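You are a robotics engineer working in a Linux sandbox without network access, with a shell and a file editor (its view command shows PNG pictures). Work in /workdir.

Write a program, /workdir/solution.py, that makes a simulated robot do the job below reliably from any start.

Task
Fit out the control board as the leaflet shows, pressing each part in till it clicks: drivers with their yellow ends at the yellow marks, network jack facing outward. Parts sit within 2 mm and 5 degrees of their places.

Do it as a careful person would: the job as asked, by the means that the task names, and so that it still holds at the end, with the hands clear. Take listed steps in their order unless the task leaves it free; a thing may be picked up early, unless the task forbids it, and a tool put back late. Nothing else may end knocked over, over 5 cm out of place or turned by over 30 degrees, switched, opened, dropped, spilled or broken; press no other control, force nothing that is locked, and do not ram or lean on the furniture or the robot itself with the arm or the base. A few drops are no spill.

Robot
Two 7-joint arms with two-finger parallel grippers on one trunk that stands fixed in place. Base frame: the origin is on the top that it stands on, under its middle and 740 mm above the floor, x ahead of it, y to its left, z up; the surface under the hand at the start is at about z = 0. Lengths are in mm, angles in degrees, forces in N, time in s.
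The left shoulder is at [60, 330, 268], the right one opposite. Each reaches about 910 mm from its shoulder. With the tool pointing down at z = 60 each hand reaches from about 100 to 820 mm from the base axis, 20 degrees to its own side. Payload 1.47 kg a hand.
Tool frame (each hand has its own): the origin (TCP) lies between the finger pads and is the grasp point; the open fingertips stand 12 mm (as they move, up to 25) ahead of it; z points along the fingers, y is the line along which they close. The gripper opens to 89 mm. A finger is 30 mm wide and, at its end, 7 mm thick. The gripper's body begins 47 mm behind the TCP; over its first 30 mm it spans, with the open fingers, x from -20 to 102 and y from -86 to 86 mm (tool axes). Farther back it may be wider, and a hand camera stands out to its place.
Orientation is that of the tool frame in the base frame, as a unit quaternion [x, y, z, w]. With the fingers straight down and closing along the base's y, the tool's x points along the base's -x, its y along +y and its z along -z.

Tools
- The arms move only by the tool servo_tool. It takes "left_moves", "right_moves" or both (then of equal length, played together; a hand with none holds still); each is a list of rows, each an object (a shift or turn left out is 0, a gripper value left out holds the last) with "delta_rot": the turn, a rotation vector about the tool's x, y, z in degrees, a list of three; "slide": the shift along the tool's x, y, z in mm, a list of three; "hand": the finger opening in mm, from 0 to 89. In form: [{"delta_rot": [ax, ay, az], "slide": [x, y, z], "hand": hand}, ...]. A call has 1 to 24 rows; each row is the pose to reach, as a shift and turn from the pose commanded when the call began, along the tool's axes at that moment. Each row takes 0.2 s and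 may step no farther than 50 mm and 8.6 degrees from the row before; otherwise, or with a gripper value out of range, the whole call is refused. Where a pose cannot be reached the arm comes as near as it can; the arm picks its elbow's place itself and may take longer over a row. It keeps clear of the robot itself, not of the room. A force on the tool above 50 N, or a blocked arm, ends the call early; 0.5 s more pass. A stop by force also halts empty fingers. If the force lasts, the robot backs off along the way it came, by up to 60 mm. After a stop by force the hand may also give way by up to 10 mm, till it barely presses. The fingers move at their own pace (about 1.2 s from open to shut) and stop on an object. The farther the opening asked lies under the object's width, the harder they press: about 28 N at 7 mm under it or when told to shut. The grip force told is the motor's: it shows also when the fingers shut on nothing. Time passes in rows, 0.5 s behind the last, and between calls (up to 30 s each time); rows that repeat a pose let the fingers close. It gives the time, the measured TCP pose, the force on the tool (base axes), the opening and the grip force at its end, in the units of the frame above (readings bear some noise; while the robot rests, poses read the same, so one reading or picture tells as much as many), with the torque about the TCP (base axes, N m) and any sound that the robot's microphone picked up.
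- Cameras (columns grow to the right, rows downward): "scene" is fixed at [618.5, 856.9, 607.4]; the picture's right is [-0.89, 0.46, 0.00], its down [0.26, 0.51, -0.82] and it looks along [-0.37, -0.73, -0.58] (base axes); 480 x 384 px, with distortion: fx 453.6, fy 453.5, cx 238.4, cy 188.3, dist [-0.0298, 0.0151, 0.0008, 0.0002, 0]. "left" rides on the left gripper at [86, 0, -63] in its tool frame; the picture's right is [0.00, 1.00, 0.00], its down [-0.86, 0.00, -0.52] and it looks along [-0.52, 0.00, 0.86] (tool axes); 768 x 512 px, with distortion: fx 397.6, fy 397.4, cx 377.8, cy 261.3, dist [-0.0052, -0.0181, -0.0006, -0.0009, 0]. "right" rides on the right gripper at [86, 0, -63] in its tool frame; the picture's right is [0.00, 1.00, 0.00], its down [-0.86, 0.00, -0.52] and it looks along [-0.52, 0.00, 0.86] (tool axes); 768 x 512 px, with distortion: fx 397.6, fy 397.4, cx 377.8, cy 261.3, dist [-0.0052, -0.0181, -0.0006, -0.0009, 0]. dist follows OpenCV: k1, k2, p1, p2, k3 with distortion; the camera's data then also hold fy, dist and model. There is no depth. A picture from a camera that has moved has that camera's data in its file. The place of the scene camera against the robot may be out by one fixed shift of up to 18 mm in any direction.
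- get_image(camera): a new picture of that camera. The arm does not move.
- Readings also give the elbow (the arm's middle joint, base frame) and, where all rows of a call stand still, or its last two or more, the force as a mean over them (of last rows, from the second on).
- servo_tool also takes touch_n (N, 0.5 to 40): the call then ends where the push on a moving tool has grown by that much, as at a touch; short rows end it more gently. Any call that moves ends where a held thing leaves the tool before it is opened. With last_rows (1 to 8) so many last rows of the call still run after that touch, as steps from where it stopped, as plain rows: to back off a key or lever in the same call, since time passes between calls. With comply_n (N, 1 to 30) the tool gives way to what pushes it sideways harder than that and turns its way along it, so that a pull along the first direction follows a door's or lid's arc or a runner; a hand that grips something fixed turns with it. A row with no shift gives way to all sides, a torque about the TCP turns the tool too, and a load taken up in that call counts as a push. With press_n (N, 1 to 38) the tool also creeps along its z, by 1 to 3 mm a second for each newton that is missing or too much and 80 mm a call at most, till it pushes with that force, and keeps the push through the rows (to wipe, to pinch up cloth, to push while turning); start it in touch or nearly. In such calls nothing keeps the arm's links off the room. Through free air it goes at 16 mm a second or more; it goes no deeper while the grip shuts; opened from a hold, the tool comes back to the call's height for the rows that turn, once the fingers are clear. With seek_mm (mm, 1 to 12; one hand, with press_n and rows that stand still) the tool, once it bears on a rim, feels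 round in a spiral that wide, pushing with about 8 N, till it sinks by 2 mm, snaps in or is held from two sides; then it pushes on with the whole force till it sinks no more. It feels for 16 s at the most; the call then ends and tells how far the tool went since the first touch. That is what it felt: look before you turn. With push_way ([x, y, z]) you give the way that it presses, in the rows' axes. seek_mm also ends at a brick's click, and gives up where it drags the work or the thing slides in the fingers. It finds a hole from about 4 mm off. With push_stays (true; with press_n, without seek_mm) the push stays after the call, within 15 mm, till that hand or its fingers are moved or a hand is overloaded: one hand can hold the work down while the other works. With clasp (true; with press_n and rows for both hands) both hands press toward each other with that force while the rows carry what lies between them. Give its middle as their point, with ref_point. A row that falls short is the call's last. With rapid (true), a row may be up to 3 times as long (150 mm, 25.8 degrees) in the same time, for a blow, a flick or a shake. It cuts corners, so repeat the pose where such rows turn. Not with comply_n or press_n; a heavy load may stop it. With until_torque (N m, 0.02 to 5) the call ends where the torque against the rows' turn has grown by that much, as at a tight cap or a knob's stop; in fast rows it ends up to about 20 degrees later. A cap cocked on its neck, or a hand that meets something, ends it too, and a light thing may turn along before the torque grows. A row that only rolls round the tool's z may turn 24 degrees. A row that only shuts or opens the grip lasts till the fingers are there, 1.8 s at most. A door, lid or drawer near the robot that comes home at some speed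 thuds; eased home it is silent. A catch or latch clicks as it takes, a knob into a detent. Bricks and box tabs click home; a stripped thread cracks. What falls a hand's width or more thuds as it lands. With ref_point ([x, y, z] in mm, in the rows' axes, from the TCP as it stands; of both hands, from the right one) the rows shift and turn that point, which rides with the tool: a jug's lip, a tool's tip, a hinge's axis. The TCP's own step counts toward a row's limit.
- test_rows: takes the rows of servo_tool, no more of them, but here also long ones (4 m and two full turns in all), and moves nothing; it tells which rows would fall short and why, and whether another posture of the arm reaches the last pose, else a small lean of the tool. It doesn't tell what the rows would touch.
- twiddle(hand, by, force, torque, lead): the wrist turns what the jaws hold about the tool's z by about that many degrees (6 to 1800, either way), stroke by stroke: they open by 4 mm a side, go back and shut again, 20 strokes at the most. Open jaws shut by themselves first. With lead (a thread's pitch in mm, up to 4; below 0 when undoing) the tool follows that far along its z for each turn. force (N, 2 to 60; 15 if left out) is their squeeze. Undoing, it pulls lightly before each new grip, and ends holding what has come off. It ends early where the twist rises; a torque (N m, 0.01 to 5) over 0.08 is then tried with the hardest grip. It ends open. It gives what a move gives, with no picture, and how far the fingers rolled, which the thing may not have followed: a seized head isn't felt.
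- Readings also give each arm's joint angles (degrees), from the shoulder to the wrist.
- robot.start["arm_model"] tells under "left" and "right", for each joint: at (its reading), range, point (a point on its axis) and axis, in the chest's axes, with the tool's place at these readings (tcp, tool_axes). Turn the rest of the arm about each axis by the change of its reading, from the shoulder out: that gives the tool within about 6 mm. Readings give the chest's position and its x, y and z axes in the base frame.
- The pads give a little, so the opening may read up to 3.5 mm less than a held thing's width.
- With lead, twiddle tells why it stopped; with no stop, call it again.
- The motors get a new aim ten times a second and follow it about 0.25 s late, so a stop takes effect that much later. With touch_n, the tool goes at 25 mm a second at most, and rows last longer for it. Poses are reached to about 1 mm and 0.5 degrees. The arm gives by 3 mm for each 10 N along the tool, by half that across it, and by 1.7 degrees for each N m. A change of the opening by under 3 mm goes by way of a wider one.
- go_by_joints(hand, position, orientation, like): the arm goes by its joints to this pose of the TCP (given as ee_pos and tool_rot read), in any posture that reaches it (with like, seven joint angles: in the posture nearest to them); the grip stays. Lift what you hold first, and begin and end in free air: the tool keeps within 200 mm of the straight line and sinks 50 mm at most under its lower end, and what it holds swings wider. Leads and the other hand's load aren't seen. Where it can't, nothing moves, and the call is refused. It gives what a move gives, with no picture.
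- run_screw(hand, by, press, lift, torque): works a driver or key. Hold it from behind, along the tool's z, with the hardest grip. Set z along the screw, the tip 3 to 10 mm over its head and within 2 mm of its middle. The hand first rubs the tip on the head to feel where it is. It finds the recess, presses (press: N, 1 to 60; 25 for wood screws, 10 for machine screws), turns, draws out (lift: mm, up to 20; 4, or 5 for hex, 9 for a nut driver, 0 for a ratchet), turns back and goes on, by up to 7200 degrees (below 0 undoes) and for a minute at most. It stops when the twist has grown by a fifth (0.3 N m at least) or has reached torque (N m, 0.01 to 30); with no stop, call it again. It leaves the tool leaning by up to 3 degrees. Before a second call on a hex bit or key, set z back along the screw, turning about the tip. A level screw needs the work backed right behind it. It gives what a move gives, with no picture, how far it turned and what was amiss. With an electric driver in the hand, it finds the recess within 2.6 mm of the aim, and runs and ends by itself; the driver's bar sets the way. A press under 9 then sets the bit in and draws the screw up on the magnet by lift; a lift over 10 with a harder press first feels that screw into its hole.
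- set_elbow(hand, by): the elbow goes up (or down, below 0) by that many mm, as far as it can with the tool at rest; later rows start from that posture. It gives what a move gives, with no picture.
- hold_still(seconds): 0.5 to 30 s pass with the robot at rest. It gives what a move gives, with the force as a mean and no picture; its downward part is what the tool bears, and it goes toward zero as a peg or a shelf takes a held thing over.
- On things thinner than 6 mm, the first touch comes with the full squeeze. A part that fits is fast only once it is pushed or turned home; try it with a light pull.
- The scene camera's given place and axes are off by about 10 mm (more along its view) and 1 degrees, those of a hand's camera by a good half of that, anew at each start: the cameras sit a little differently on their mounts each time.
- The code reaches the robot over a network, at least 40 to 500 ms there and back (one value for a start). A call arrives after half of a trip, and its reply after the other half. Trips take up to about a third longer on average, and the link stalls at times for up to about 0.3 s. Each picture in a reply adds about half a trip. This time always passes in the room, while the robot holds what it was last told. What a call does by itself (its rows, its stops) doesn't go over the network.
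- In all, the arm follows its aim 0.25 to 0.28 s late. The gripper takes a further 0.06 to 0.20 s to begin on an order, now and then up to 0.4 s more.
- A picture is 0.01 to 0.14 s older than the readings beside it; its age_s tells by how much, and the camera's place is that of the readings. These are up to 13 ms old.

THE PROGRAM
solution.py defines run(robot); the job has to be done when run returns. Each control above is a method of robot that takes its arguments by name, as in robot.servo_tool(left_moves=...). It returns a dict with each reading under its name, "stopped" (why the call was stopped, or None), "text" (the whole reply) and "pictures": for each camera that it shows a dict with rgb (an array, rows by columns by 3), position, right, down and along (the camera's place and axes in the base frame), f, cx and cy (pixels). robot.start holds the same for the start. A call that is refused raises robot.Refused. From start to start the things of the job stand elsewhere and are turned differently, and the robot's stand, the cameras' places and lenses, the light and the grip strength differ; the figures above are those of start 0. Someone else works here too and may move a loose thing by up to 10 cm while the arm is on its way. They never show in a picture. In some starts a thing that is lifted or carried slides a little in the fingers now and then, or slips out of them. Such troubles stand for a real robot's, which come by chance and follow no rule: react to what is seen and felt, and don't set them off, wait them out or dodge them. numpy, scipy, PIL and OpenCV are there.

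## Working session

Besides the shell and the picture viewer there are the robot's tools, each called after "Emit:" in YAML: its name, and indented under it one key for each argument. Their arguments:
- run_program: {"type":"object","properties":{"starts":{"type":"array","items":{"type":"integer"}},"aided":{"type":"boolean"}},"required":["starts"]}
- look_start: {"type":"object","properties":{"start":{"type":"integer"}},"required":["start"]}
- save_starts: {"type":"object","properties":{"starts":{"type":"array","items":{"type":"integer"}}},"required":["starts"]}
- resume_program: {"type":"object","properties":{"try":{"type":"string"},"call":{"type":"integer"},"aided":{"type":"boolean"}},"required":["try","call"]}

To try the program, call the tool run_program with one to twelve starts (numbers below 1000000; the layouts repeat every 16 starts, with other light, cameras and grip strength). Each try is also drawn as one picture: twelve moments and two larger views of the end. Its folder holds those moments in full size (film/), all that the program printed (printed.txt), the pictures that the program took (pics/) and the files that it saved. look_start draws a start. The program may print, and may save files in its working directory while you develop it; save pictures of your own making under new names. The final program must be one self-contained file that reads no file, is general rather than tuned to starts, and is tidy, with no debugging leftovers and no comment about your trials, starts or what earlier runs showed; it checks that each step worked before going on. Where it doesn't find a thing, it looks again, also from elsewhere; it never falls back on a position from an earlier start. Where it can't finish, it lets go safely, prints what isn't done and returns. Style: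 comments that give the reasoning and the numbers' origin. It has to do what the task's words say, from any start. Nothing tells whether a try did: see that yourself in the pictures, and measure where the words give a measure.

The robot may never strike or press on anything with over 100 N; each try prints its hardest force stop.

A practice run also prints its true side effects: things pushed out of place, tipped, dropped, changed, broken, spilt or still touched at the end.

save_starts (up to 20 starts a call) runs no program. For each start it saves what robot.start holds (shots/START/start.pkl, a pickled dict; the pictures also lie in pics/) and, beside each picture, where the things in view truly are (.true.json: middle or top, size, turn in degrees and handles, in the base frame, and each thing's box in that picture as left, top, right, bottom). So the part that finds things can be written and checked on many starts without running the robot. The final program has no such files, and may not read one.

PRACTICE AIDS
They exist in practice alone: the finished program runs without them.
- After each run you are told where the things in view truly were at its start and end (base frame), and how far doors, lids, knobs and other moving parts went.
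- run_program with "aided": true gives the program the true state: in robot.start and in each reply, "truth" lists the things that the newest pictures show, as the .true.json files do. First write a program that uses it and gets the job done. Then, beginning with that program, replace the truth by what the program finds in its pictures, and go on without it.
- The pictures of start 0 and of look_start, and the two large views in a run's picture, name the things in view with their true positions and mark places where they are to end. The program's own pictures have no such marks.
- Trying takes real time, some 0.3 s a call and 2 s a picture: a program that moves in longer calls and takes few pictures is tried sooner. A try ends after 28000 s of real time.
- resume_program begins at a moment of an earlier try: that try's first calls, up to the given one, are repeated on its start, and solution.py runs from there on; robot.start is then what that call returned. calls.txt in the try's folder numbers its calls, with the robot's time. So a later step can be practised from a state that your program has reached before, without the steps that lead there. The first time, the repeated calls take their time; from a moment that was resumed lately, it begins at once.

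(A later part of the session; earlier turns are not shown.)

```bash
cd /workdir && cat src/plan.py
```

```text
from scene import *

Grasp = namedtuple('Grasp', 'pose width area bite lever sort')
Hold = namedtuple('Hold', 'cost grasp place spare arm q way', defaults=(None, None, np.zeros(3)))
BACK, LIFT = Pose([0, 0, -55]), 45 * UP
HALF_TURN = Pose(R=turn([0, 0, 180]))
LEANS = (0, -7, 7, -15, 15, -25, 25, -35, 35, -45, 45)
SPARES = {2.0: 2.0, 3.0: 0.7, 4.0: 0.2, 5.0: 0.0}


@cache
def thickness(shape, axis):
    """Points on a 0.5 mm grid across an axis, with the ends of the part along the axis at each."""
    across = np.delete(range(3), axis)
    grid = np.array(list(product(*(np.arange(shape.lo[:, k].min() + 0.25, shape.hi[:, k].max(), 0.5) for k in across))))
    inside = ((grid[:, None] > shape.lo[:, across]) & (grid[:, None] < shape.hi[:, across])).all(2)
    grid, inside = grid[inside.any(1)], inside[inside.any(1)]
    return np.insert(grid, axis, 0, 1), np.where(inside, shape.lo[:, axis], np.inf).min(1), np.where(inside, shape.hi[:, axis], -np.inf).max(1)


def pinches(shape, axis, z, offset, depths):
    """The grasps along an axis with the fingers pointing along z, their tips at these depths."""
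    cells, lo, hi = thickness(shape, axis)
    y = np.eye(3)[axis]
    x = np.cross(y, z)
    origin = (shape.middle @ x + offset) * x
    inside = np.minimum(15 - np.abs((cells - origin) @ x), depths[:, None] - cells @ z)
    low, high = np.where(inside > -0.7, lo, np.inf).min(1), np.where(inside > -0.7, hi, -np.inf).max(1)
    touched = (inside > 0) & (lo < low[:, None] + 0.8) & (hi > high[:, None] - 0.8)
    bites, counts = (inside * touched).max(1), touched.sum(1)
    for k in np.flatnonzero((bites > 1.6) & (counts > 30)):
        width = round(high[k] - low[k], 1)
        pose = Pose(origin + (low[k] + high[k]) / 2 * y + (depths[k] - tip(max(width, 16))) * z, np.c_[x, y, z])
        yield Grasp(pose, width, counts[k] / 4, bites[k], np.linalg.norm(cells[touched[k], :2].mean(0)), (axis, *z.round(2), round(offset / 8)))


def grasps(shape, pose, leans=LEANS, across=1.5, along=1.5):
    """The ways to take hold from above of a part that lies so."""
    down, floor = -pose.R[2], pose(shape.corners)[:, 2].min() + 0.6
    for axis, y in enumerate(np.eye(3)):
        if abs(down @ y) > 0.75:
            continue
        for z in turn(np.outer(leans, y)) @ unit(down - (down @ y) * y):
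            x, nearest = np.cross(y, z), (shape.corners @ z).min()
            offsets = np.arange(15 + np.ptp(shape.corners @ x) / 2 - 3, 2, -across)
            for offset in np.r_[0, offsets, -offsets] if down @ z > 0.64 else []:
                lowest = pose((shape.middle @ x + offset) * x + shape.middle * y)[2] - 15 * abs(down @ x) - (shape.bulk[12 + axis] + 12) * abs(down @ y)
                deepest = min((lowest - floor) / (down @ z), nearest + 14)
                if deepest > nearest + 1.6:
                    yield from pinches(shape, axis, z, offset, np.arange(deepest, nearest + 1.6, -along))


def tilt(tool):
    return np.degrees(np.arccos(np.clip(-tool.R[2, 2], -1, 1)))


def strain(q):
    """How awkward postures are: a wrist turned aside or an arm near its full stretch."""
    return 0.3 * np.abs(q[..., 4]) + 2 * np.maximum(np.radians(75) - q[..., 3], 0) + 3 * np.maximum(np.radians(22) - q[..., 5], 0)


def pick_cost(grasp, lean):
    return 15 / min(grasp.area, 100) + 4 / min(grasp.bite, 8) + 0.025 * lean + 0.1 * abs(grasp.sort[-1])


def press_cost(grasp, lean):
    return 60 / min(grasp.area, 140) + 8 / min(grasp.bite, 10) + 0.08 * lean + 0.2 * grasp.lever


def cheapest(items, sort):
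    """The cheapest item of each sort, in the order of their cost."""
    best = {}
    for item in sorted(items, key=lambda item: item[0]):
        best.setdefault(sort(item), item)
    return list(best.values())


def hand_gaps(givers, taker, part=np.s_[:6], whole=np.s_[:6]):
    """Room between the two hands on one part."""
    mine = np.array([placed(hand_solids(grasp.width + 7, grasp.width)[part], grasp.pose) for grasp in givers])
    return clearance(mine, placed(hand_solids(taker.width + 8, taker.width)[whole], taker.pose), 6.0)


class Planner:
    def __init__(self, scene, arms):
        self.scene, self.arms = scene, arms

    def fingered(self, options, thing, rating, sink=0.0):
        """For each (place of the part, grasp) a hold, or None where the fingers have no room."""
        tools, obstacles = [place * grasp.pose for place, grasp in options], self.scene.obstacles([thing], fine=True)[1:]
        todo, holds = np.array([k for k, tool in enumerate(tools) if tilt(tool) < 51], int), [None] * len(options)
        for spare, cost in SPARES.items():
            if len(todo):
                fingers = np.array([carried(hand_solids(options[k][1].width + 2 * spare, options[k][1].width, 0.5 * spare - 1)[:6], tools[k].R, tools[k].p - sink * UP) for k in todo])
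                todo = todo[clearance(fingers, obstacles, 1.0) > 0.7]
            for k in todo:
                holds[k] = Hold(cost + rating(options[k][1], tilt(tools[k])), options[k][1], options[k][0], spare)
        return holds

    def reached(self, arm, holds, side, thing):
        """For each hold the arm's posture, with its camera on that side, or None if it does not get there and away."""
        holds = [hold._replace(grasp=hold.grasp._replace(pose=hold.grasp.pose * side), arm=arm) for hold in holds]
        if not holds:
            return []
        tools, obstacles = [hold.place * hold.grasp.pose for hold in holds], arm.surroundings([thing])
        body = hand_solids(max(hold.grasp.width + 2 * hold.spare for hold in holds))[6:]
        q = arm.chain.solve(tools)
        room = arm.room_for(q, obstacles, body)
        for away in (lambda k: tools[k] * BACK, lambda k: tools[k].moved(holds[k].way + LIFT), lambda k: tools[k].moved(holds[k].way)):
            todo = np.flatnonzero(room > 6)
            if len(todo):
                room[todo] = np.minimum(room[todo], arm.room_for(arm.chain.solve([away(k) for k in todo], q[todo]), obstacles, body))
        return [hold._replace(cost=hold.cost + strain(posture) + 15 / gap - 0.5 + self.grudge(arm, tool), q=posture) if gap > 6 else None
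                for hold, tool, posture, gap in zip(holds, tools, q, room)]

    def grudge(self, arm, tool):
        """What has failed before is tried again only if there is no other way."""
        return 2.0 * sum(who is arm and apart(old.p, tool.p) < 30 and np.abs(old.R - tool.R).max() < 0.2 for who, old in self.scene.failures)

    def picks(self, thing):
        holds = list(filter(None, self.fingered([(thing.pose, grasp) for grasp in grasps(thing.shape, thing.pose)], thing, pick_cost)))
        if not holds or not self.scene.pinned(thing):
            return holds
        fingers = np.array([placed(hand_solids(hold.grasp.width)[:6], hold.place * hold.grasp.pose) for hold in holds])
        obstacles, todo, found = self.scene.obstacles([thing], fine=True)[1:], np.arange(len(holds)), []
        for cost, way in self.exits(thing)[:8]:
            free = todo
            for shift in np.linspace(0, way, int(np.linalg.norm(way) / 4) + 2):
                free = free[clearance(fingers[free] + np.pad(shift, (0, 13)), obstacles, 1.0) > 0.7]
            found += [holds[k]._replace(cost=holds[k].cost + cost, way=way) for k in free]
            todo = np.setdiff1d(todo, free)
        return found

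    def exits(self, thing):
        """(cost, shift) of the straight and level ways that take a pinned part clear of the PCB, best first."""
        board, steps, ways = placed(BOARD.solids, self.scene.board), np.arange(0, 200, 2.0), []
        others, bulk = np.vstack([self.scene.obstacles([thing, BOARD], fine=True)[1:], board[2:]]), placed(thing.shape.bulk, thing.pose)
        for direction in turn(np.arange(0, 360, 5)[:, None] * UP)[:, 0]:
            bulks = shifted(bulk, np.outer(steps, direction))
            end = np.argmax(clearance(bulks, board[:1], 5.0) > 4)
            room = clearance(bulks[:end + 1], others, 4.0)
            if room.min() > min(room[0] - 0.3, 0.7):
                ways.append((steps[end] / 100 + 1 - room.mean() / 4, direction * steps[end]))
        return sorted(ways, key=lambda way: way[0])

    def direct(self, thing, seat, picks):
        options = [(pick, way) for pick in picks for way in thing.kind.turns if pick.grasp.area > 25 and tilt(seat * pick.grasp.pose) < 27]
        fittings = self.fingered([(seat * way, pick.grasp) for pick, way in options], thing, press_cost, 1.5)
        pairs = cheapest([(pick.cost + fitting.cost, pick, fitting, way) for (pick, way), fitting in zip(options, fittings) if fitting],
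                         lambda pair: (pair[1].grasp.sort, pair[3]))
        plans = []
        for arm, side in product(self.arms, (Pose(), HALF_TURN)):
            both = zip(*(self.reached(arm, [pair[k] for pair in pairs], side, thing) for k in (1, 2)))
            plans += [(pick.cost + fitting.cost + 0.2 * arm.parked(), pick, fitting) for pick, fitting in both if pick and fitting]
        return min(plans, key=lambda plan: plan[0], default=None)

    def handover(self, thing, seat, picks):
        picks = cheapest([pick for pick in picks if pick.grasp.pose.R[2, 2] > -0.6], lambda pick: (pick.grasp.sort, round(pick.grasp.pose.inv().p[0], 1)))
        upright = [grasp for grasp in grasps(thing.shape, seat, [0], 6, 0.8) if grasp.area > 40 and grasp.bite > 4 and grasp.lever < 4]
        pairs = []
        for fitting in filter(None, self.fingered([(seat * way, grasp) for grasp in upright for way in thing.kind.turns], thing, press_cost, 1.5) if picks else []):
            gaps = hand_gaps([pick.grasp for pick in picks], fitting.grasp)
            pairs += [(pick.cost + fitting.cost, pick, fitting) for pick, gap in zip(picks, gaps) if gap > 0.6]
        pairs = cheapest(pairs, lambda pair: (pair[1].grasp.sort[:-1], pair[2].grasp.sort[0], pair[2].place.R[0, 0]))
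        plans = []
        for arm in self.arms:
            givers = [self.reached(arm, [pair[1] for pair in pairs], side, thing) for side in (Pose(), HALF_TURN)]
            takers = [self.reached(arm.other, [pair[2] for pair in pairs], side, thing) for side in (Pose(), HALF_TURN)]
            plans += [(pick.cost + fitting.cost + 2, pick, fitting) for one, other in product(givers, takers) for pick, fitting in zip(one, other)
                      if pick and fitting and min(hand_gaps([pick.grasp], fitting.grasp, np.s_[6:], np.s_[:]), hand_gaps([pick.grasp], fitting.grasp, np.s_[:], np.s_[6:])) > 5]
        found = []
        for cost, pick, fitting in cheapest(plans, lambda plan: (plan[1].arm, *(plan[1].grasp.pose.R.T @ plan[2].grasp.pose.R).round(2).ravel()))[:16]:
            if not found or cost < min(plan[0] for plan in found):
                found += [(cost + meeting[0], pick, fitting) for meeting in islice(self.meetings(pick, fitting, thing), 1)]
        return min(found, key=lambda plan: plan[0], default=None)

    def meetings(self, pick, fitting, thing):
        """Postures in which one hand can take the part from the other, best first: (cost, giver's joints, taker's joints)."""
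        giver, taker, chance = pick.arm, fitting.arm, np.random.default_rng(0)
        a, b = pick.grasp.pose.R[:, 2], fitting.grasp.pose.R[:, 2]
        toward = unit(taker.chain.points[0] - giver.chain.points[0])
        level = Rotation.align_vectors([-UP, toward], [a + b, a - b])[0].as_matrix()
        spots, n = self.free_spots(self.scene.board.p, [thing])[:80], 1500
        R = turn(chance.uniform(-110, 110, n)[:, None] * UP) @ turn(chance.normal(size=(n, 3)) * [20, 20, 0]) @ level
        p = spots[chance.integers(len(spots), size=n)] + chance.uniform(60, 150, n)[:, None] * UP
        places, obstacles = [Pose(*args) for args in zip(p, R)], np.vstack([self.scene.obstacles([thing]), LOW])
        qa, qb = (hold.arm.chain.solve([place * hold.grasp.pose for place in places]) for hold in (pick, fitting))
        costs = np.nan_to_num(strain(qa) + strain(qb) + p[:, 2] / 200, nan=99)
        for k in np.argsort(costs)[:min(200, (costs < 99).sum())]:
            sweeps = [np.vstack([q, hold.arm.chain.solve([places[k] * hold.grasp.pose * BACK], q)]) for hold, q in ((pick, qa[k]), (fitting, qb[k]))]
            if all(arm.room_for(mine, np.vstack([obstacles, arm.other.body(theirs[0], NOTHING)]), hand_solids(40)).min() > 22
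                   for arm, mine, theirs in ((giver, *sweeps), (taker, *sweeps[::-1]))):
                yield costs[k] - 0.3, qa[k], qb[k]

    def free_spots(self, near, without):
        """Bare places on the bench, first those that are near and that both arms reach with ease."""
        spots = self.scene.cells(420) * [1, 1, 0]
        posts = carried(block(-15, 15, -15, 15, 0, 100, 35), np.tile(np.eye(3), (len(spots), 1, 1)), spots)
        spots = spots[clearance(posts, self.scene.obstacles(without)[1:], 5.0) > 0]
        reach = np.array([apart(spots, arm.chain.points[0]) for arm in self.arms])
        return spots[np.argsort(apart(spots, near) + 5 * np.abs(reach - np.clip(reach, 260, 560)).sum(0))]

    def set_down(self, arm, thing, grasp):
        """The best way to put a held part on a free spot, or None."""
        spots = self.free_spots(thing.middle, [])[:8]
        hanging = facing(0) @ grasp.pose.R.T
        for ways in (rests(thing.shape), [(hanging, -((thing.shape.corners - thing.shape.middle) @ hanging[2]).min())]):
            options = [(Pose(spot + (height + 0.6) * UP, yaw @ R) * Pose(-thing.shape.middle), grasp) for R, height in ways
                       for spot in spots for yaw in turn(np.arange(0, 360, 30)[:, None] * UP)]
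            holds = self.reached(arm, list(filter(None, self.fingered(options, thing, lambda grasp, lean: 0.03 * lean))), Pose(), thing)
            if any(holds):
                return min(filter(None, holds), key=lambda hold: hold.cost + 0.2 * apart(spots, hold.place(thing.shape.middle)).argmin())
        return None

    def fitting(self, thing, seat):
        """(cost, pick, fitting), or None if the part cannot be fitted from where it lies."""
        picks = self.picks(thing)
        plan = self.direct(thing, seat, picks)
        if plan is None or plan[0] > 8:
            plan = min(filter(None, (plan, self.handover(thing, seat, picks))), key=lambda plan: plan[0], default=None)
        log('plan', thing.kind.name, plan and (round(plan[0], 1), show(plan[1]), show(plan[2])))
        return plan

    def shifting(self, thing):
        """(pick, set-down) that takes the part to a free spot, or None."""
        picks = cheapest(self.picks(thing), lambda pick: pick.grasp.sort)
        picks = [pick for arm, side in product(self.arms, (Pose(), HALF_TURN)) for pick in self.reached(arm, picks, side, thing) if pick]
        for pick in sorted(picks, key=lambda pick: pick.cost)[:10]:
            if way := [shift for shift in np.linspace(0, pick.way, 50) if np.linalg.norm(shift) > 5 and self.scene.over_pcb(thing.middle + shift)]:
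                log('drag', thing.kind.name, show(pick), way[-1])
                return pick._replace(way=way[-1]), None
            if set_down := self.set_down(pick.arm, thing, pick.grasp):
                log('shift', thing.kind.name, show(pick), show(set_down))
                return pick, set_down
        return None

    def nudging(self, thing):
        """A push with the back of the shut fingers that takes the part to where there is more room, or None."""
        floor, obstacles = thing.pose(thing.shape.corners)[:, 2].min(), self.scene.obstacles([thing], fine=True)
        obstacles = obstacles[obstacles[:, 2] + (np.abs(obstacles[:, 5:12:3]) * obstacles[:, 12:15]).sum(1) + obstacles[:, 15] > floor + 0.8]
        bulk, post, holds = placed(thing.shape.bulk, thing.pose), rod(thing.middle, thing.middle + 110 * UP, 0)[None], []
        for heading, lean, (roll, front) in product(range(0, 360, 15), (0, 20, 35), ((0, 8), (90, 15))):
            edge = Pose([*thing.middle[:2], floor + 1], self.scene.board.R @ facing(heading) @ turn([lean, 0, 0]))
            tool = edge * Pose([0, -front, -tip(16)], turn([0, 0, roll]))
            fingers, steps = placed(hand_solids(0)[:6], tool), np.outer(np.arange(0, 120, 2), unit(edge.R[:, 1] * [1, 1, 0]))
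            behind = steps[np.argmax(clearance(shifted(fingers, -steps), bulk, 3.0) > 2)]
            tight = [clearance(shifted(solids, steps - back), obstacles, 2.0) for solids, back in ((bulk, 0), (fingers, behind))]
            free = np.cumprod((tight[0] > min(tight[0][0] - 0.3, 0.5)) & (tight[1] > 0.7))
            room = clearance(shifted(post, steps), obstacles, 70.0) * free
            if room.max() > room[0] + 3:
                grasp = Grasp(thing.pose.inv() * tool.moved(-behind), 0, 0, 0, 0, None)
                holds.append(Hold(0.02 * lean + roll / 90 - room.max() / 20, grasp, thing.pose, 0, way=steps[room.argmax()]))
        holds = [hold for arm, side in product(self.arms, (Pose(), HALF_TURN)) for hold in self.reached(arm, holds, side, thing) if hold]
        log('nudge', thing.kind.name, [show(hold) for hold in sorted(holds, key=lambda hold: hold.cost)[:3]])
        return min(holds, key=lambda hold: hold.cost, default=None)


def show(hold):
    g = hold.grasp
    return '%s c%.1f w%.1f a%.0f b%.1f lev%.1f sp%.0f tilt%.0f tcp%s q%s %s' % (hold.arm.side[0], hold.cost, g.width, g.area, g.bite, g.lever, hold.spare, tilt(hold.place * g.pose), g.pose.p.round(1), np.degrees(hold.q).round(), hold.way.round() if hold.way.any() else '')
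```

```bash
cd /workdir && cat src/job.py
```

```text
from plan import *

CLOSE, FAR = 190, 440
PARKS = {'left': (40, 0, -95, 90, 0, 90, 0), 'right': (35, -38, 0, 123, 0, 95, 0)}


class Job:
    def __init__(self, robot):
        self.robot, self.scene, self.trouble = robot, Scene(), None
        self.arms = [Arm(robot, side, self.scene) for side in PARKS]
        self.planner = Planner(self.scene, self.arms)
        for arm, other in zip(self.arms, self.arms[::-1]):
            arm.other, arm.parking = other, np.radians(PARKS[arm.side])

    # Looking

    def snap(self, arm):
        picture = self.robot.get_image(camera=arm.side)['pictures'][arm.side]
        table = table_colour(picture['rgb'])
        arm.table = arm.table if table is None else table
        robot = np.vstack([TRUNK, arm.body(hand=hand_solids(round(arm.opening))[:-2]), arm.other.body(hand=hand_solids(round(arm.other.opening)))])
        return Photo(picture, arm.mount, arm.table, robot)

    def go(self, arm, q):
        try:
            arm.other.park()
        except NoWay:
            arm.park()
            arm.other.park()
        arm.travel(q)

    def stances(self, arms, targets, distances, pitches, headings, aim=(0, 0)):
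        """Free postures that show a target at a place of the picture: (cost of going there, arm, joints, camera)."""
        found, turns = [], [facing(heading, pitch) for heading in range(0, 360, headings) for pitch in pitches]
        for arm in arms:
            tools = [Pose(target - R @ arm.camera(distance * unit([*aim, 1])), R) for target in targets for distance in distances for R in turns]
            q = arm.chain.solve(tools)
            room = arm.room_for(q, np.vstack([arm.surroundings(), LOW]))
            costs = strain(q) + 0.3 * np.abs(q - arm.q).max(1) + 0.6 * (not arm.other.parked())
            found += [(costs[k], arm, q[k], tools[k] * arm.camera) for k in np.flatnonzero(room > 12)]
        return found

    def blockers(self, arm, q):
        return np.vstack([TRUNK, arm.body(q, arm.hand()[:-2]), arm.other.body(arm.other.parking)])

    def visit(self, stances):
        for _, arm, q, _ in sorted(stances, key=lambda stance: stance[0])[:6]:
            try:
                self.go(arm, q)
                return arm, self.snap(arm)
            except NoWay:
                pass
        raise NoWay('no view of the place can be had')

    def look_at(self, target, distance, earlier=(), arms=None, aim=(0, 0)):
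        """A photo of a place from another side than the earlier ones."""
        stances, solids = [], self.scene.contents()[0]
        for cost, arm, q, camera in self.stances(arms or self.arms, [target], (distance, 1.35 * distance), (-25, -10, 0, 12), 15, aim):
            way = unit(camera.p - target)
            nearest = min((np.degrees(np.arccos(min(way @ unit(photo.pose.p - target), 1))) for photo in earlier), default=90)
            cost += 0.05 * abs(np.degrees(np.arccos(way[2])) - 32) + 0.1 * max(48 - nearest, 0) + 3 * np.linalg.norm(camera.p - target) / distance
            stances.append((cost, arm, q, camera))
        ring = target + np.array([[9 * np.cos(a), 9 * np.sin(a), -4] for a in np.arange(8) * np.pi / 4])
        return self.visit([(cost + 3 * hidden(ring, camera.p, solids).mean() + 9 * hidden(ring, camera.p, self.blockers(arm, q)).mean(), arm, q, camera)
                           for cost, arm, q, camera in sorted(stances, key=lambda stance: stance[0])[:80]])

    def survey(self, distance, least):
        """The photo that shows most of what is still unseen, or None if that is too little."""
        unseen, solids = self.scene.unseen, self.scene.contents()[0]
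        if len(unseen) < least:
            return None
        stances = self.stances(self.arms, unseen[::len(unseen) // 12 + 1], [distance], (-15, 0), 30)
        stances.sort(key=lambda stance: 12 * stance[0] - in_view(unseen, stance[3], NOTHING).sum())
        gains = [in_view(unseen, camera, np.vstack([solids, self.blockers(arm, q)])).sum() for _, arm, q, camera in stances[:150]]
        stances = [(12 * stance[0] - gain, *stance[1:]) for stance, gain in zip(stances, gains) if gain >= least]
        log('survey', len(unseen), max(gains, default=0))
        return self.visit(stances) if stances else None

    def get_bearings(self):
        scene, photos = self.scene, []
        for arm in self.arms:
            arm.table = self.first_table(arm)
            arm.line(arm.aim.moved(UP * max(360 - arm.aim.p[2], 0)), opening=30)
        for target in ((330, 180, 0), (330, 180, 0), (450, 350, 0), (300, 0, 0), (500, 100, 0)):
            photos.append(self.look_at(np.array(target), 480, [photo for _, photo in photos], self.arms[:1]))
            scene.find_board(photos[-1][1])
            if scene.board:
                break
        else:
            raise Trouble('the board is not to be seen')
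        scene.unseen = scene.cells(450)
        scene.cross_off(photos[-1][1])
        while len(photos) < 9 and (shot := self.survey(FAR, 45)):
            photos.append(shot)
            scene.cross_off(shot[1])
        scene.calibrate(self.arms, photos)
        scene.find_fixtures([photo for _, photo in photos])
        if not scene.sheet:
            raise Trouble('the leaflet is not to be seen')
        wide = list(photos)
        for arm in sorted(self.arms, key=Arm.parked):
            earlier = []
            for distance, aim in ((290, (-0.42, -0.15)), (230, (0, -0.1)), (290, (0.42, -0.15)), (260, (0, -0.25))):
                photos.append(self.look_at(scene.board.p, distance, earlier, [arm], aim))
                earlier.append(photos[-1][1])
        if min(scene.calibrate(self.arms, photos)) < 3:
            raise Trouble('the cameras cannot be calibrated')
        scene.find_fixtures([photo for _, photo in wide])
        scene.unseen = scene.cells(450)
        for _, photo in photos:
            scene.update(photo)
        log('hints', len(scene.unseen), [(hint.middle.round().tolist(), max(hint.fits, key=hint.fits.get).name) for hint in scene.hints])

    def first_table(self, arm):
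        colours = (table_colour(self.robot.start['pictures'][side]['rgb']) for side in (arm.side, arm.other.side, 'scene'))
        return next((colour for colour in colours if colour is not None), np.array([115, 140, 165]))

    def examine(self, hint):
        """Look at a hint from two sides and make out the parts there."""
        scene, photos, sightings, spot = self.scene, [], [], hint.middle
        for _ in range(2):
            photos.append(self.look_at(spot, CLOSE, photos)[1])
            sightings.append(scene.update(photos[-1]))
            near = [other for other in scene.hints if other.family is hint.family and apart(other.middle, spot) < 35]
            if not near:
                log('nothing at', spot)
                if np.isfinite(hint.distance):
                    scene.dismiss(hint)
                return
            hint = min(near, key=lambda other: apart(other.middle, spot))
            spot = hint.middle
        for other in sorted(scene.hints, key=lambda other: (FUSE_COVER in other.fits, apart(other.middle, spot))):
            places = [new.middle for found in sightings for new in found if new.family is other.family and apart(new.middle, other.middle) < 16]
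            if other in scene.hints and (other is hint or len(places) > 1 and apart(other.middle, spot) < 60):
                if not scene.identify(photos, np.mean(places or [spot], 0), other.fits) and other is hint:
                    scene.dismiss(hint)

    def find(self, kind):
        """A loose part of that kind; the bench is searched anew if none is known."""
        scene, searches = self.scene, [(FAR, 520), (330, 450)]
        for _ in range(60):
            things = [thing for thing in scene.loose() if thing.kind is kind]
            hints = [hint for hint in scene.hints if kind in hint.fits]
            if things:
                return min(things, key=lambda thing: apart(thing.middle, scene.board.p))
            if hints:
                self.examine(max(hints, key=lambda hint: 2 * hint.fits[kind] - max(hint.fits.values())))
            elif shot := self.survey(searches[0][0], 2):
                scene.update(shot[1])
            elif len(searches) > 1:
                searches.pop(0)
                scene.unseen, scene.dismissed = scene.cells(searches[0][1]), []
            else:
                break
        raise Trouble(f'no {kind.name} is to be found')

    def clear_doubts(self, places):
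        """Examine the hints next to the places where the fingers are to go."""
        for _ in range(6):
            hints = [hint for hint in self.scene.hints if min(apart(hint.middle, place) for place in places) < 60]
            if hints:
                self.examine(hints[0])

    # Handling

    def close_on(self, arm, thing, grasp, spare):
        """From the back-off pose, go in and take hold."""
        tool, opening = thing.pose * grasp.pose, grasp.width + 2 * spare
        arm.settle(tool * Pose([0, 0, -24]), 1.0, opening=opening)
        try:
            arm.settle(tool, 0.35 if grasp.bite < 7 or spare < 4 else 0.8, touch_n=8)
        except Trouble:
            if np.linalg.norm(arm.pose.p - tool.p) > 1.5:
                raise
        shift = (tool.inv() * arm.pose).p * [1, 0, 1]
        arm.grip(grasp.width - 8)
        log('closed', arm.side, arm.opening, grasp.width, shift, arm.force)
        if not arm.pinches(grasp):
            self.let_go(arm, opening)
            raise Trouble(f'the fingers missed the {thing.kind.name}')
        arm.grasp, arm.load, thing.held = grasp._replace(pose=grasp.pose * Pose(shift)), thing, True

    def let_go(self, arm, opening):
        if arm.load:
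            arm.load.held, arm.load = arm.other.load is arm.load, None
        arm.grip(opening)
        arm.line(arm.aim * BACK)

    def approach(self, thing, hold):
        """Go to the back-off pose and make sure that the part and its surroundings are still as planned."""
        arm, scene = hold.arm, self.scene
        self.go(arm, arm.chain.solve([thing.pose * hold.grasp.pose * BACK], hold.q)[0])
        photo = self.snap(arm)
        if not scene.confirm(thing, photo):
            scene.lose(thing)
            scene.update(photo)
            raise Trouble(f'the {thing.kind.name} is no longer where it was')
        scene.update(photo)
        if thing not in scene.things or any(apart(hint.middle, thing.middle) < 45 for hint in scene.hints):
            raise Trouble(f'something has changed next to the {thing.kind.name}')

    def take(self, thing, hold):
        """Take hold of a part where it lies and slide it along the hold's way."""
        arm = hold.arm
        self.approach(thing, hold)
        with self.or_leave(thing, hold):
            self.close_on(arm, thing, hold.grasp, hold.spare)
            if hold.way.any():
                arm.line(arm.aim.moved(hold.way), step=3, touch_n=14)
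                log('slid', arm.force, arm.opening)

    @contextmanager
    def or_leave(self, thing, hold):
        """After a trouble the part is left where it is, to be looked at again and taken in another way."""
        arm, tool = hold.arm, thing.pose * hold.grasp.pose
        try:
            yield
        except Trouble:
            self.scene.failures.append((arm, tool))
            self.scene.lose(thing)
            if arm.load:
                self.let_go(arm, hold.grasp.width + 2 * hold.spare)
            raise

    def pick(self, thing, hold):
        arm = hold.arm
        self.take(thing, hold)
        with self.or_leave(thing, hold):
            arm.line(arm.aim.moved(UP * 12), touch_n=14)
        log('lifted', arm.force, arm.opening)
        arm.line(arm.aim.moved(LIFT - UP * 12))
        arm.check_load()

    def refit(self, arm, photos):
        """Measure how the part sits between the fingers."""
        arm.check_load()
        thing, axes = arm.load, np.kron(np.eye(2), arm.pose.R)
        looks = [self.scene.look(photo, [thing]) for photo in photos]
        prior = lambda *slack: axes @ np.diag(1 / np.square(slack)) @ axes.T
        match = Match(thing.shape, looks, thing.pose, prior(0.7, 0.7, 0.7, 0.5, 1.5, 0.5), (4, 3, 2, 1.5))
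        change = axes.T @ match.pose.since(thing.pose)
        log('refit', change, round(match.score), round(match.area), round(match.support, 2))
        thing.pose = thing.pose.moved(axes @ (change * [1, 0, 1, 0, 1, 0]))
        arm.grasp = arm.grasp._replace(pose=thing.pose.inv() * arm.pose)

    def hand_over(self, thing, pick, fitting):
        giver, taker, grasp = pick.arm, fitting.arm, fitting.grasp
        for _, mine, theirs in islice(self.planner.meetings(pick._replace(grasp=giver.grasp), fitting, thing), 4):
            try:
                self.go(giver, mine)
                self.refit(giver, [self.snap(giver)])
                taker.travel(taker.chain.solve([thing.pose * grasp.pose * BACK], theirs)[0])
                break
            except NoWay as trouble:
                log('no meeting', trouble, np.degrees(mine), np.degrees(theirs))
        else:
            raise Trouble('the hands find no place to meet')
        self.refit(giver, [self.snap(taker), self.snap(giver)])
        for _ in range(8):
            if hand_gaps([giver.grasp], grasp)[0] > 0.4:
                break
            grasp = grasp._replace(pose=grasp.pose * Pose([0, 0, -0.3]))
        else:
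            raise Trouble(f'the {thing.kind.name} leaves no room for the other hand')
        self.close_on(taker, thing, grasp, 4)
        self.let_go(giver, giver.grasp.width + 7)

    def press_home(self, hold):
        arm, seat, thing = hold.arm, hold.place, hold.arm.load
        self.go(arm, arm.chain.solve([(seat * arm.grasp.pose).moved(LIFT)], hold.q)[0])
        entry = self.scene.entry(thing, seat)
        for _ in range(2):
            self.refit(arm, [self.snap(arm)])
            goal, arm.clicked = seat * arm.grasp.pose, False
            arm.settle(goal.moved(UP * (entry + 6)), 0.6, touch_n=8)
            if arm.slide(goal.moved(UP * (entry + 2)), touch_n=5) and np.linalg.norm(arm.force) < 3:
                arm.settle(arm.aim, 0.6)
            log('entry', entry, arm.pose.since(goal), arm.force)
            for _ in range(3):
                sunk = arm.seek(20)
                log('pressed', arm.pose.since(goal), arm.force, arm.clicked)
                if arm.clicked or sunk < 3 or arm.pose.p[2] < goal.p[2]:
                    break
            if arm.clicked:
                break
            arm.line(arm.aim.moved(UP * 15))
            arm.line(goal.moved(LIFT))
        else:
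            raise Trouble(f'the {thing.kind.name} does not click in')
        self.let_go(arm, arm.grasp.width + 2 * hold.spare)
        thing.pose, thing.seated = seat, True
        photo = self.snap(arm)
        self.scene.update(photo)
        self.inspect([thing], [photo])

    def inspect(self, things, photos):
        """A fitted part that neither these photos nor two close looks show in its seat counts as loose again."""
        for thing in things:
            closer = []
            while not any(self.scene.confirm(thing, photo) for photo in closer[-1:] or photos):
                if len(closer) == 2:
                    self.scene.lose(thing)
                    raise Trouble(f'the {thing.kind.name} is not in its seat')
                closer.append(self.look_at(thing.middle, CLOSE, closer)[1])
            photos = photos + closer

    def set_down(self, hold):
        arm, thing = hold.arm, hold.arm.load
        self.go(arm, arm.chain.solve([(hold.place * arm.grasp.pose).moved(LIFT)], hold.q)[0])
        self.refit(arm, [self.snap(arm)])
        arm.slide(hold.place * arm.grasp.pose, touch_n=3)
        self.let_go(arm, arm.grasp.width + 10)
        self.scene.lose(thing)

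    def shift(self, thing, limit=np.inf):
        plan = self.planner.shifting(thing)
        if plan is None or plan[0].cost > limit - 0.5:
            return False
        pick, set_down = plan
        if set_down:
            self.pick(thing, pick)
            self.set_down(set_down)
        else:
            self.take(thing, pick)
            self.let_go(pick.arm, pick.grasp.width + 2 * pick.spare)
            self.scene.lose(thing)
        return True

    def nudge(self, thing):
        hold = None if self.scene.pinned(thing) else self.planner.nudging(thing)
        if hold is None:
            return False
        arm, tool = hold.arm, thing.pose * hold.grasp.pose
        self.approach(thing, hold)
        with self.or_leave(thing, hold):
            arm.settle(tool * Pose([0, 0, -24]), 1.0, opening=0)
            arm.settle(tool, 0.5, touch_n=8)
            arm.line(tool.moved(hold.way), step=4, touch_n=8)
            arm.line(arm.aim.moved(LIFT - 2 * unit(hold.way)), opening=20)
        thing.pose = thing.pose.moved(hold.way)
        self.scene.lose(thing)
        return True

    def recover(self):
        """Free the hands after a trouble."""
        for arm in sorted(self.arms, key=lambda arm: arm.load is not None):
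            arm.aim = arm.pose
            if arm.load:
                arm.read(self.robot.hold_still(seconds=1))
            if arm.load and not arm.pinches(arm.grasp):
                self.scene.lose(arm.load)
                self.scene.unseen, arm.load = self.scene.cells(450), None
                arm.grip(10)
            if arm.room_for(arm.q, np.vstack([self.scene.obstacles(), LOW, arm.other.body()]))[0] < 3:
                arm.slide(arm.aim.moved(LIFT) if arm.load else arm.aim * BACK)
        for arm in self.arms:
            if arm.load:
                hold = self.planner.set_down(arm, arm.load, arm.grasp)
                if hold is None:
                    raise Trouble(f'there is no place to put the {arm.load.kind.name} down')
                self.set_down(hold)

    def install(self, kind, seat):
        scene = self.scene
        thing = self.find(kind)
        self.clear_doubts([thing.middle, seat.p])
        if thing not in scene.things:
            return
        blocking = [other for other in scene.loose() if other is not thing and clearance(placed(kind.shape.bulk, seat)[None], placed(other.shape.bulk, other.pose))[0] < 1]
        plan = None if blocking else self.planner.fitting(thing, seat)
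        if plan and plan[0] > 9.5 and self.shift(thing, plan[1].cost):
            return
        if plan is None:
            nearby = [other for other in scene.loose() if other is not thing and min(apart(other.middle, thing.middle), apart(other.middle, seat.p)) < 50]
            if not any(move(other) for move in (self.shift, self.nudge) for other in blocking or [thing] + nearby):
                raise Trouble(f'the {kind.name} cannot be taken hold of')
            return
        _, pick, fitting = plan
        self.pick(thing, pick)
        if fitting.arm is not pick.arm:
            self.hand_over(thing, pick, fitting)
        self.press_home(fitting)

    def clear_board(self):
        """Take off the board what the parts fitted before it would hem in."""
        scene = self.scene
        for _ in range(6):
            if hints := [hint for hint in scene.hints if scene.on_board(hint.middle, 10)]:
                self.examine(hints[0])
        for thing in [thing for thing in scene.loose() if scene.on_board(thing.middle, 10)]:
            before = [Thing(kind, scene.board * Pose(place)) for kind, place in takewhile(lambda step: step[0] is not thing.kind, STEPS)]
            scene.things += before
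            plan = self.planner.fitting(thing, scene.board * Pose(STEPS[len(before)][1]))
            scene.things = [other for other in scene.things if other not in before]
            if plan is None or plan[0] > 9.5:
                if not self.shift(thing):
                    self.nudge(thing)

    def open_steps(self):
        fitted = [self.scene.board.inv()(thing.pose.p) for thing in self.scene.things if thing.seated]
        return [(kind, place) for kind, place in STEPS if not any(apart(np.array(place), other) < 1 for other in fitted)]

    def check_board(self):
        """Look over what is fitted, but for the fuses once the cover hides them."""
        things = [thing for thing in self.scene.things if thing.seated]
        hidden_kinds = (BLUE_FUSE, RED_FUSE) if any(thing.kind is FUSE_COVER for thing in things) else ()
        photo = self.look_at(self.scene.board.p, 1.3 * CLOSE)[1]
        self.inspect([thing for thing in things if thing.kind not in hidden_kinds], [photo])

    def persist(self, action, tries):
        """Do something, freeing the hands first; True once it has passed without a trouble."""
        for _ in range(tries):
            try:
                self.recover()
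                action()
                return True
            except (Trouble, self.robot.Refused) as trouble:
                self.trouble = trouble
                log('TROUBLE', trouble)
        return False

    def work(self):
        if not self.persist(self.get_bearings, 2):
            return
        self.persist(self.clear_board, 3)
        tries = Counter()
        while (steps := self.open_steps()) and tries[steps[0]] < 14:
            kind, place = steps[0]
            log('=====', kind.name, place)
            tries[steps[0]] += 1
            if self.persist(lambda: self.install(kind, self.scene.board * Pose(place)), 1):
                if [kind for kind, _ in self.open_steps()[:1]] in ([], [FUSE_COVER]) and self.open_steps() != steps:
                    self.persist(self.check_board, 2)

    def finish(self):
        self.persist(lambda: [arm.park() for arm in self.arms], 3)
        for arm in self.arms:
            if arm.load:
                arm.slide(arm.aim.moved(-UP * (arm.load.middle[2] - 5)), touch_n=3)
                self.let_go(arm, arm.grasp.width + 10)
        if steps := self.open_steps():
            print('Not fitted:', ', '.join(kind.name for kind, _ in steps), f'({self.trouble})')


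def run(robot):
    job = Job(robot)
    job.work()
    job.finish()
```

```bash
cd /workdir && cat dev.py ev.py tp.py lg.py calls.py; ls runs | tail -30
```

```text
# development wrapper: logs to log.txt and records replies for offline replay
import os
os.environ['OMP_NUM_THREADS']=os.environ['OPENBLAS_NUM_THREADS']='1'
import pickle,time,traceback,resource,numpy as np,cv2
cv2.setNumThreads(1)
np.set_printoptions(precision=2,suppress=True,linewidth=250,legacy='1.25')
def strip(r):
    r=dict(r);r['pictures']={k:{a:b for a,b in v.items() if a!='rgb'} for k,v in (r.get('pictures') or {}).items()};return r
class Rec:
    def __init__(s,robot):s.r=robot;s.start=robot.start;s.Refused=robot.Refused;s.calls=[];s.t=0;s.truth=None;s.f=open('log.txt','w')
    def __getattr__(s,name):
        def call(**k):
            try:r=getattr(s.r,name)(**k)
            except s.Refused as e:s.calls.append((name,k,str(e)));raise
            s.calls.append((name,k,strip(r)));s.t=r.get('time',s.t);s.truth=r.get('truth') if name=='get_image' else s.truth
            x=[l for l in r['text'].split('\n') if l and not l.startswith(('left_','right_','time','chest','stops so','left joints allow','right joints allow'))] if name!='get_image' else []
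            if x:s.log('   >>',name,x)
            return r
        return call
    def log(s,*a):print('%6.1f #%d'%(s.t,len(s.calls)),*a,file=s.f,flush=True)
def hook(G):
    Job,log=G['Job'],G['log'];old=Job.refit
    def refit(self,arm,photos):
        T=self.robot.truth;m=arm.load.middle;R=arm.load.pose.R
        if T:
            t=min(T,key=lambda t:np.linalg.norm(t['centre']-m));log('  TRUE in hand',(t['centre']-m)@arm.pose.R,'tilt %d/%.0f yaw %d/%.0f'%(t['tilt'],np.degrees(np.arccos(R[2,2])),t['yaw'],np.degrees(np.arctan2(R[1,0],R[0,0]))))
        return old(self,arm,photos)
    Job.refit=refit
def wrap(robot,main,G):
    R=Rec(robot);G['log'].sink=R.log;t=time.process_time();hook(G)
    try:main(R)
    except BaseException:R.log(traceback.format_exc());raise
    finally:
        R.log('END cpu %.0f mem %d'%(time.process_time()-t,resource.getrusage(0).ru_maxrss/1024));pickle.dump(dict(start=strip(robot.start),calls=R.calls),open('rec.pkl','wb'))
# python ev.py RUN : notable events of every start of a run
import sys,glob,re,subprocess
for d in sorted(glob.glob(f'runs/{sys.argv[1]}_start*')):
    s=d.split('start')[-1];L=open(d+'/log.txt').read().split('\n') if glob.glob(d+'/log.txt') else []
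    print('==',s,'layout',int(s)%16,'snaps',sum('heard: snap' in l for l in L),'unclicked',sum('pressed' in l and 'False' in l for l in L),L[-2][-22:] if L else '',open(d+'/printed.txt').read()[-200:].strip())
    for l in L:
        m=re.search(r'TRUE in hand \[(.*?)\] tilt (\d+)/(\d+)',l)
        if m and max(abs(float(x)) for x in m[1].split())<1.6 and abs(int(m[2])-int(m[3]))<4:continue
        if re.search('TRUE|TROUBLE|refused|out of reach|limit|pop|thud|nudge|drag|shift|slid|Error|no meeting|gone',l) and 'joints allow' not in l:
            l=re.sub(r' +',' ',l).replace('[ ','[');l=re.sub(r'(\d\.\d\d)\d+',r'\1',l);print('  ',l.strip()[:int(sys.argv[2]) if len(sys.argv)>2 else 110])
# offline planner test on true layouts
import sys;sys.path[:0]=['/workdir/src','/workdir']
from dev import *
from job import *
from lay import layout
LAB=pickle.load(open('/workdir/lab.pkl','rb'))
NM={'blue motor driver':BLUE_DRIVER,'red motor driver':RED_DRIVER,'blue fuse':BLUE_FUSE,'red fuse':RED_FUSE,'network module':NETWORK_MODULE,'terminal block':TERMINAL_BLOCK,'fuse cover':FUSE_COVER}
def world(s):
    class R:start=pickle.load(open(f'/workdir/shots/{s}/start.pkl','rb'))
    J=Job(R);sc=J.scene;T=layout(s)
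    sc.board=Pose([282.7,148.7,15.6] if s in(5,7,11,13) else [353.5,219.5,15.6],turn([0,0,-135]))
    for t in T:
        P=Pose([*t['centre'][:2],0],turn([0,0,t['yaw']]))
        if 'leaflet' in t['name']:sc.sheet=P*LEANING
        elif 'rack' in t['name']:sc.rack=P
        elif t['name'] in NM:
            k=NM[t['name']];L=[Pose(p,R_) for n,p,R_,ids,q in LAB.get(s,[]) if n==t['name'] and apart(Pose(p,R_)(k.shape.middle),np.array(t['centre']))<8]
            if t['tilt']>10:
                P=L[-1] if L else Pose([*t['centre'][:2],laid(k.shape,turn([0,90,0]))[1]],P.R@laid(k.shape,turn([0,90,0]))[0])*Pose(-k.shape.middle)
            else:P.p[2]=max(t['foot_top_z'][0],0)
            sc.things.append(Thing(k,P))
    for a in J.arms:a.q=a.parking
    return J
if __name__=='__main__':
  for s in eval(sys.argv[1]):
    J=world(s);sc=J.scene;print('== start',s)
    for k,place in STEPS:
        T=[t for t in sc.loose() if t.kind is k]
        if not T:continue
        seat=sc.board*Pose(place);t0=time.time();msg=[];log.sink=lambda *a:msg.append(a)
        p=J.planner.fitting(T[0],seat)
        if not p:J.planner.shifting(T[0])
        if len(sys.argv)>2 or not p or msg[0][2][0]>(5.5):print(T[0].middle.round(),'%.1fs'%(time.time()-t0),*[str(m).replace('  ',' ').replace('. ',' ').replace("'",'') for m in msg],p and p[1].arm is not p[2].arm and [np.degrees(q).round().astype(int) for q in next(J.planner.meetings(p[1],p[2],T[0]))[1:]])
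        T[0].pose=seat;T[0].seated=True
# python lg.py run [from] [to] [pattern]
import sys,re,glob
d=glob.glob('runs/'+sys.argv[1].replace('_','_start'))[0];a=int(sys.argv[2]) if len(sys.argv)>2 else 0;b=int(sys.argv[3]) if len(sys.argv)>3 else 99999;pat=sys.argv[4] if len(sys.argv)>4 else ''
for l in open(d+'/log.txt'):
    m=re.match(r'\s*[\d.]+ #(\d+)',l)
    if m and not a<=int(m[1])<=b:continue
    if '   each' in l or not re.search(pat,l):continue
    l=re.sub(r'stopped in row \d+ \(\w+ hand\): ','',l);l=re.sub(r"; the commanded pose[^\"'\n\]]*",'',l);l=l.replace('the force on the tool changed by as much as was asked','touch').replace('it sank and bears again, or is held from two sides','sank').replace('array','')
    l=re.sub(r'\["(left|right) joints allow.*','',l);l=re.sub(r'(\d\.\d\d)\d+',r'\1',l);l=re.sub(r' +',' ',l).replace('[ ','[').replace(' ]',']').replace(',','')
    if l.strip().endswith('>> servo_tool ["touch"]'):continue
    print(l.strip()[:260])
# python calls.py RUN_START from to
import pickle,sys,numpy as np
np.set_printoptions(precision=1,suppress=True,linewidth=250)
R=pickle.load(open('/workdir/runs/%s/rec.pkl'%sys.argv[1].replace('_','_start'),'rb'))['calls']
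for i in range(int(sys.argv[2])-1,int(sys.argv[3])):
    n,k,r=R[i]
    if isinstance(r,str) or n=='get_image':print(i+1,n,r if isinstance(r,str) else '');continue
    s=k.get('hand') or ('left' if 'left_moves' in k else 'right')
    print(i+1,n[:5],s[0],*[(len(b),np.round(b[-1]['slide'],1).tolist(),b[-1].get('hand')) if 'moves' in a else f'{a}={b}' for a,b in k.items() if a not in('like','orientation','position','hand','push_way')],'->',r[s+'_ee_pos'],'F',r[s+'_ft_force'],r[s+'_grip_width'],np.round(r[s+'_joint angles']).astype(int),(r['stopped'] or '')[20:70])
018_start0
018_start3
019_start0
019_start3
020_start1
020_start10
020_start11
020_start2
020_start3
020_start5
020_start7
020_start9
021_start12
021_start15
021_start7
022_start12
022_start15
022_start7
023_start12
023_start15
023_start7
024_start4
025_start16
025_start20
025_start21
025_start22
025_start23
025_start25
025_start28
025_start31
```

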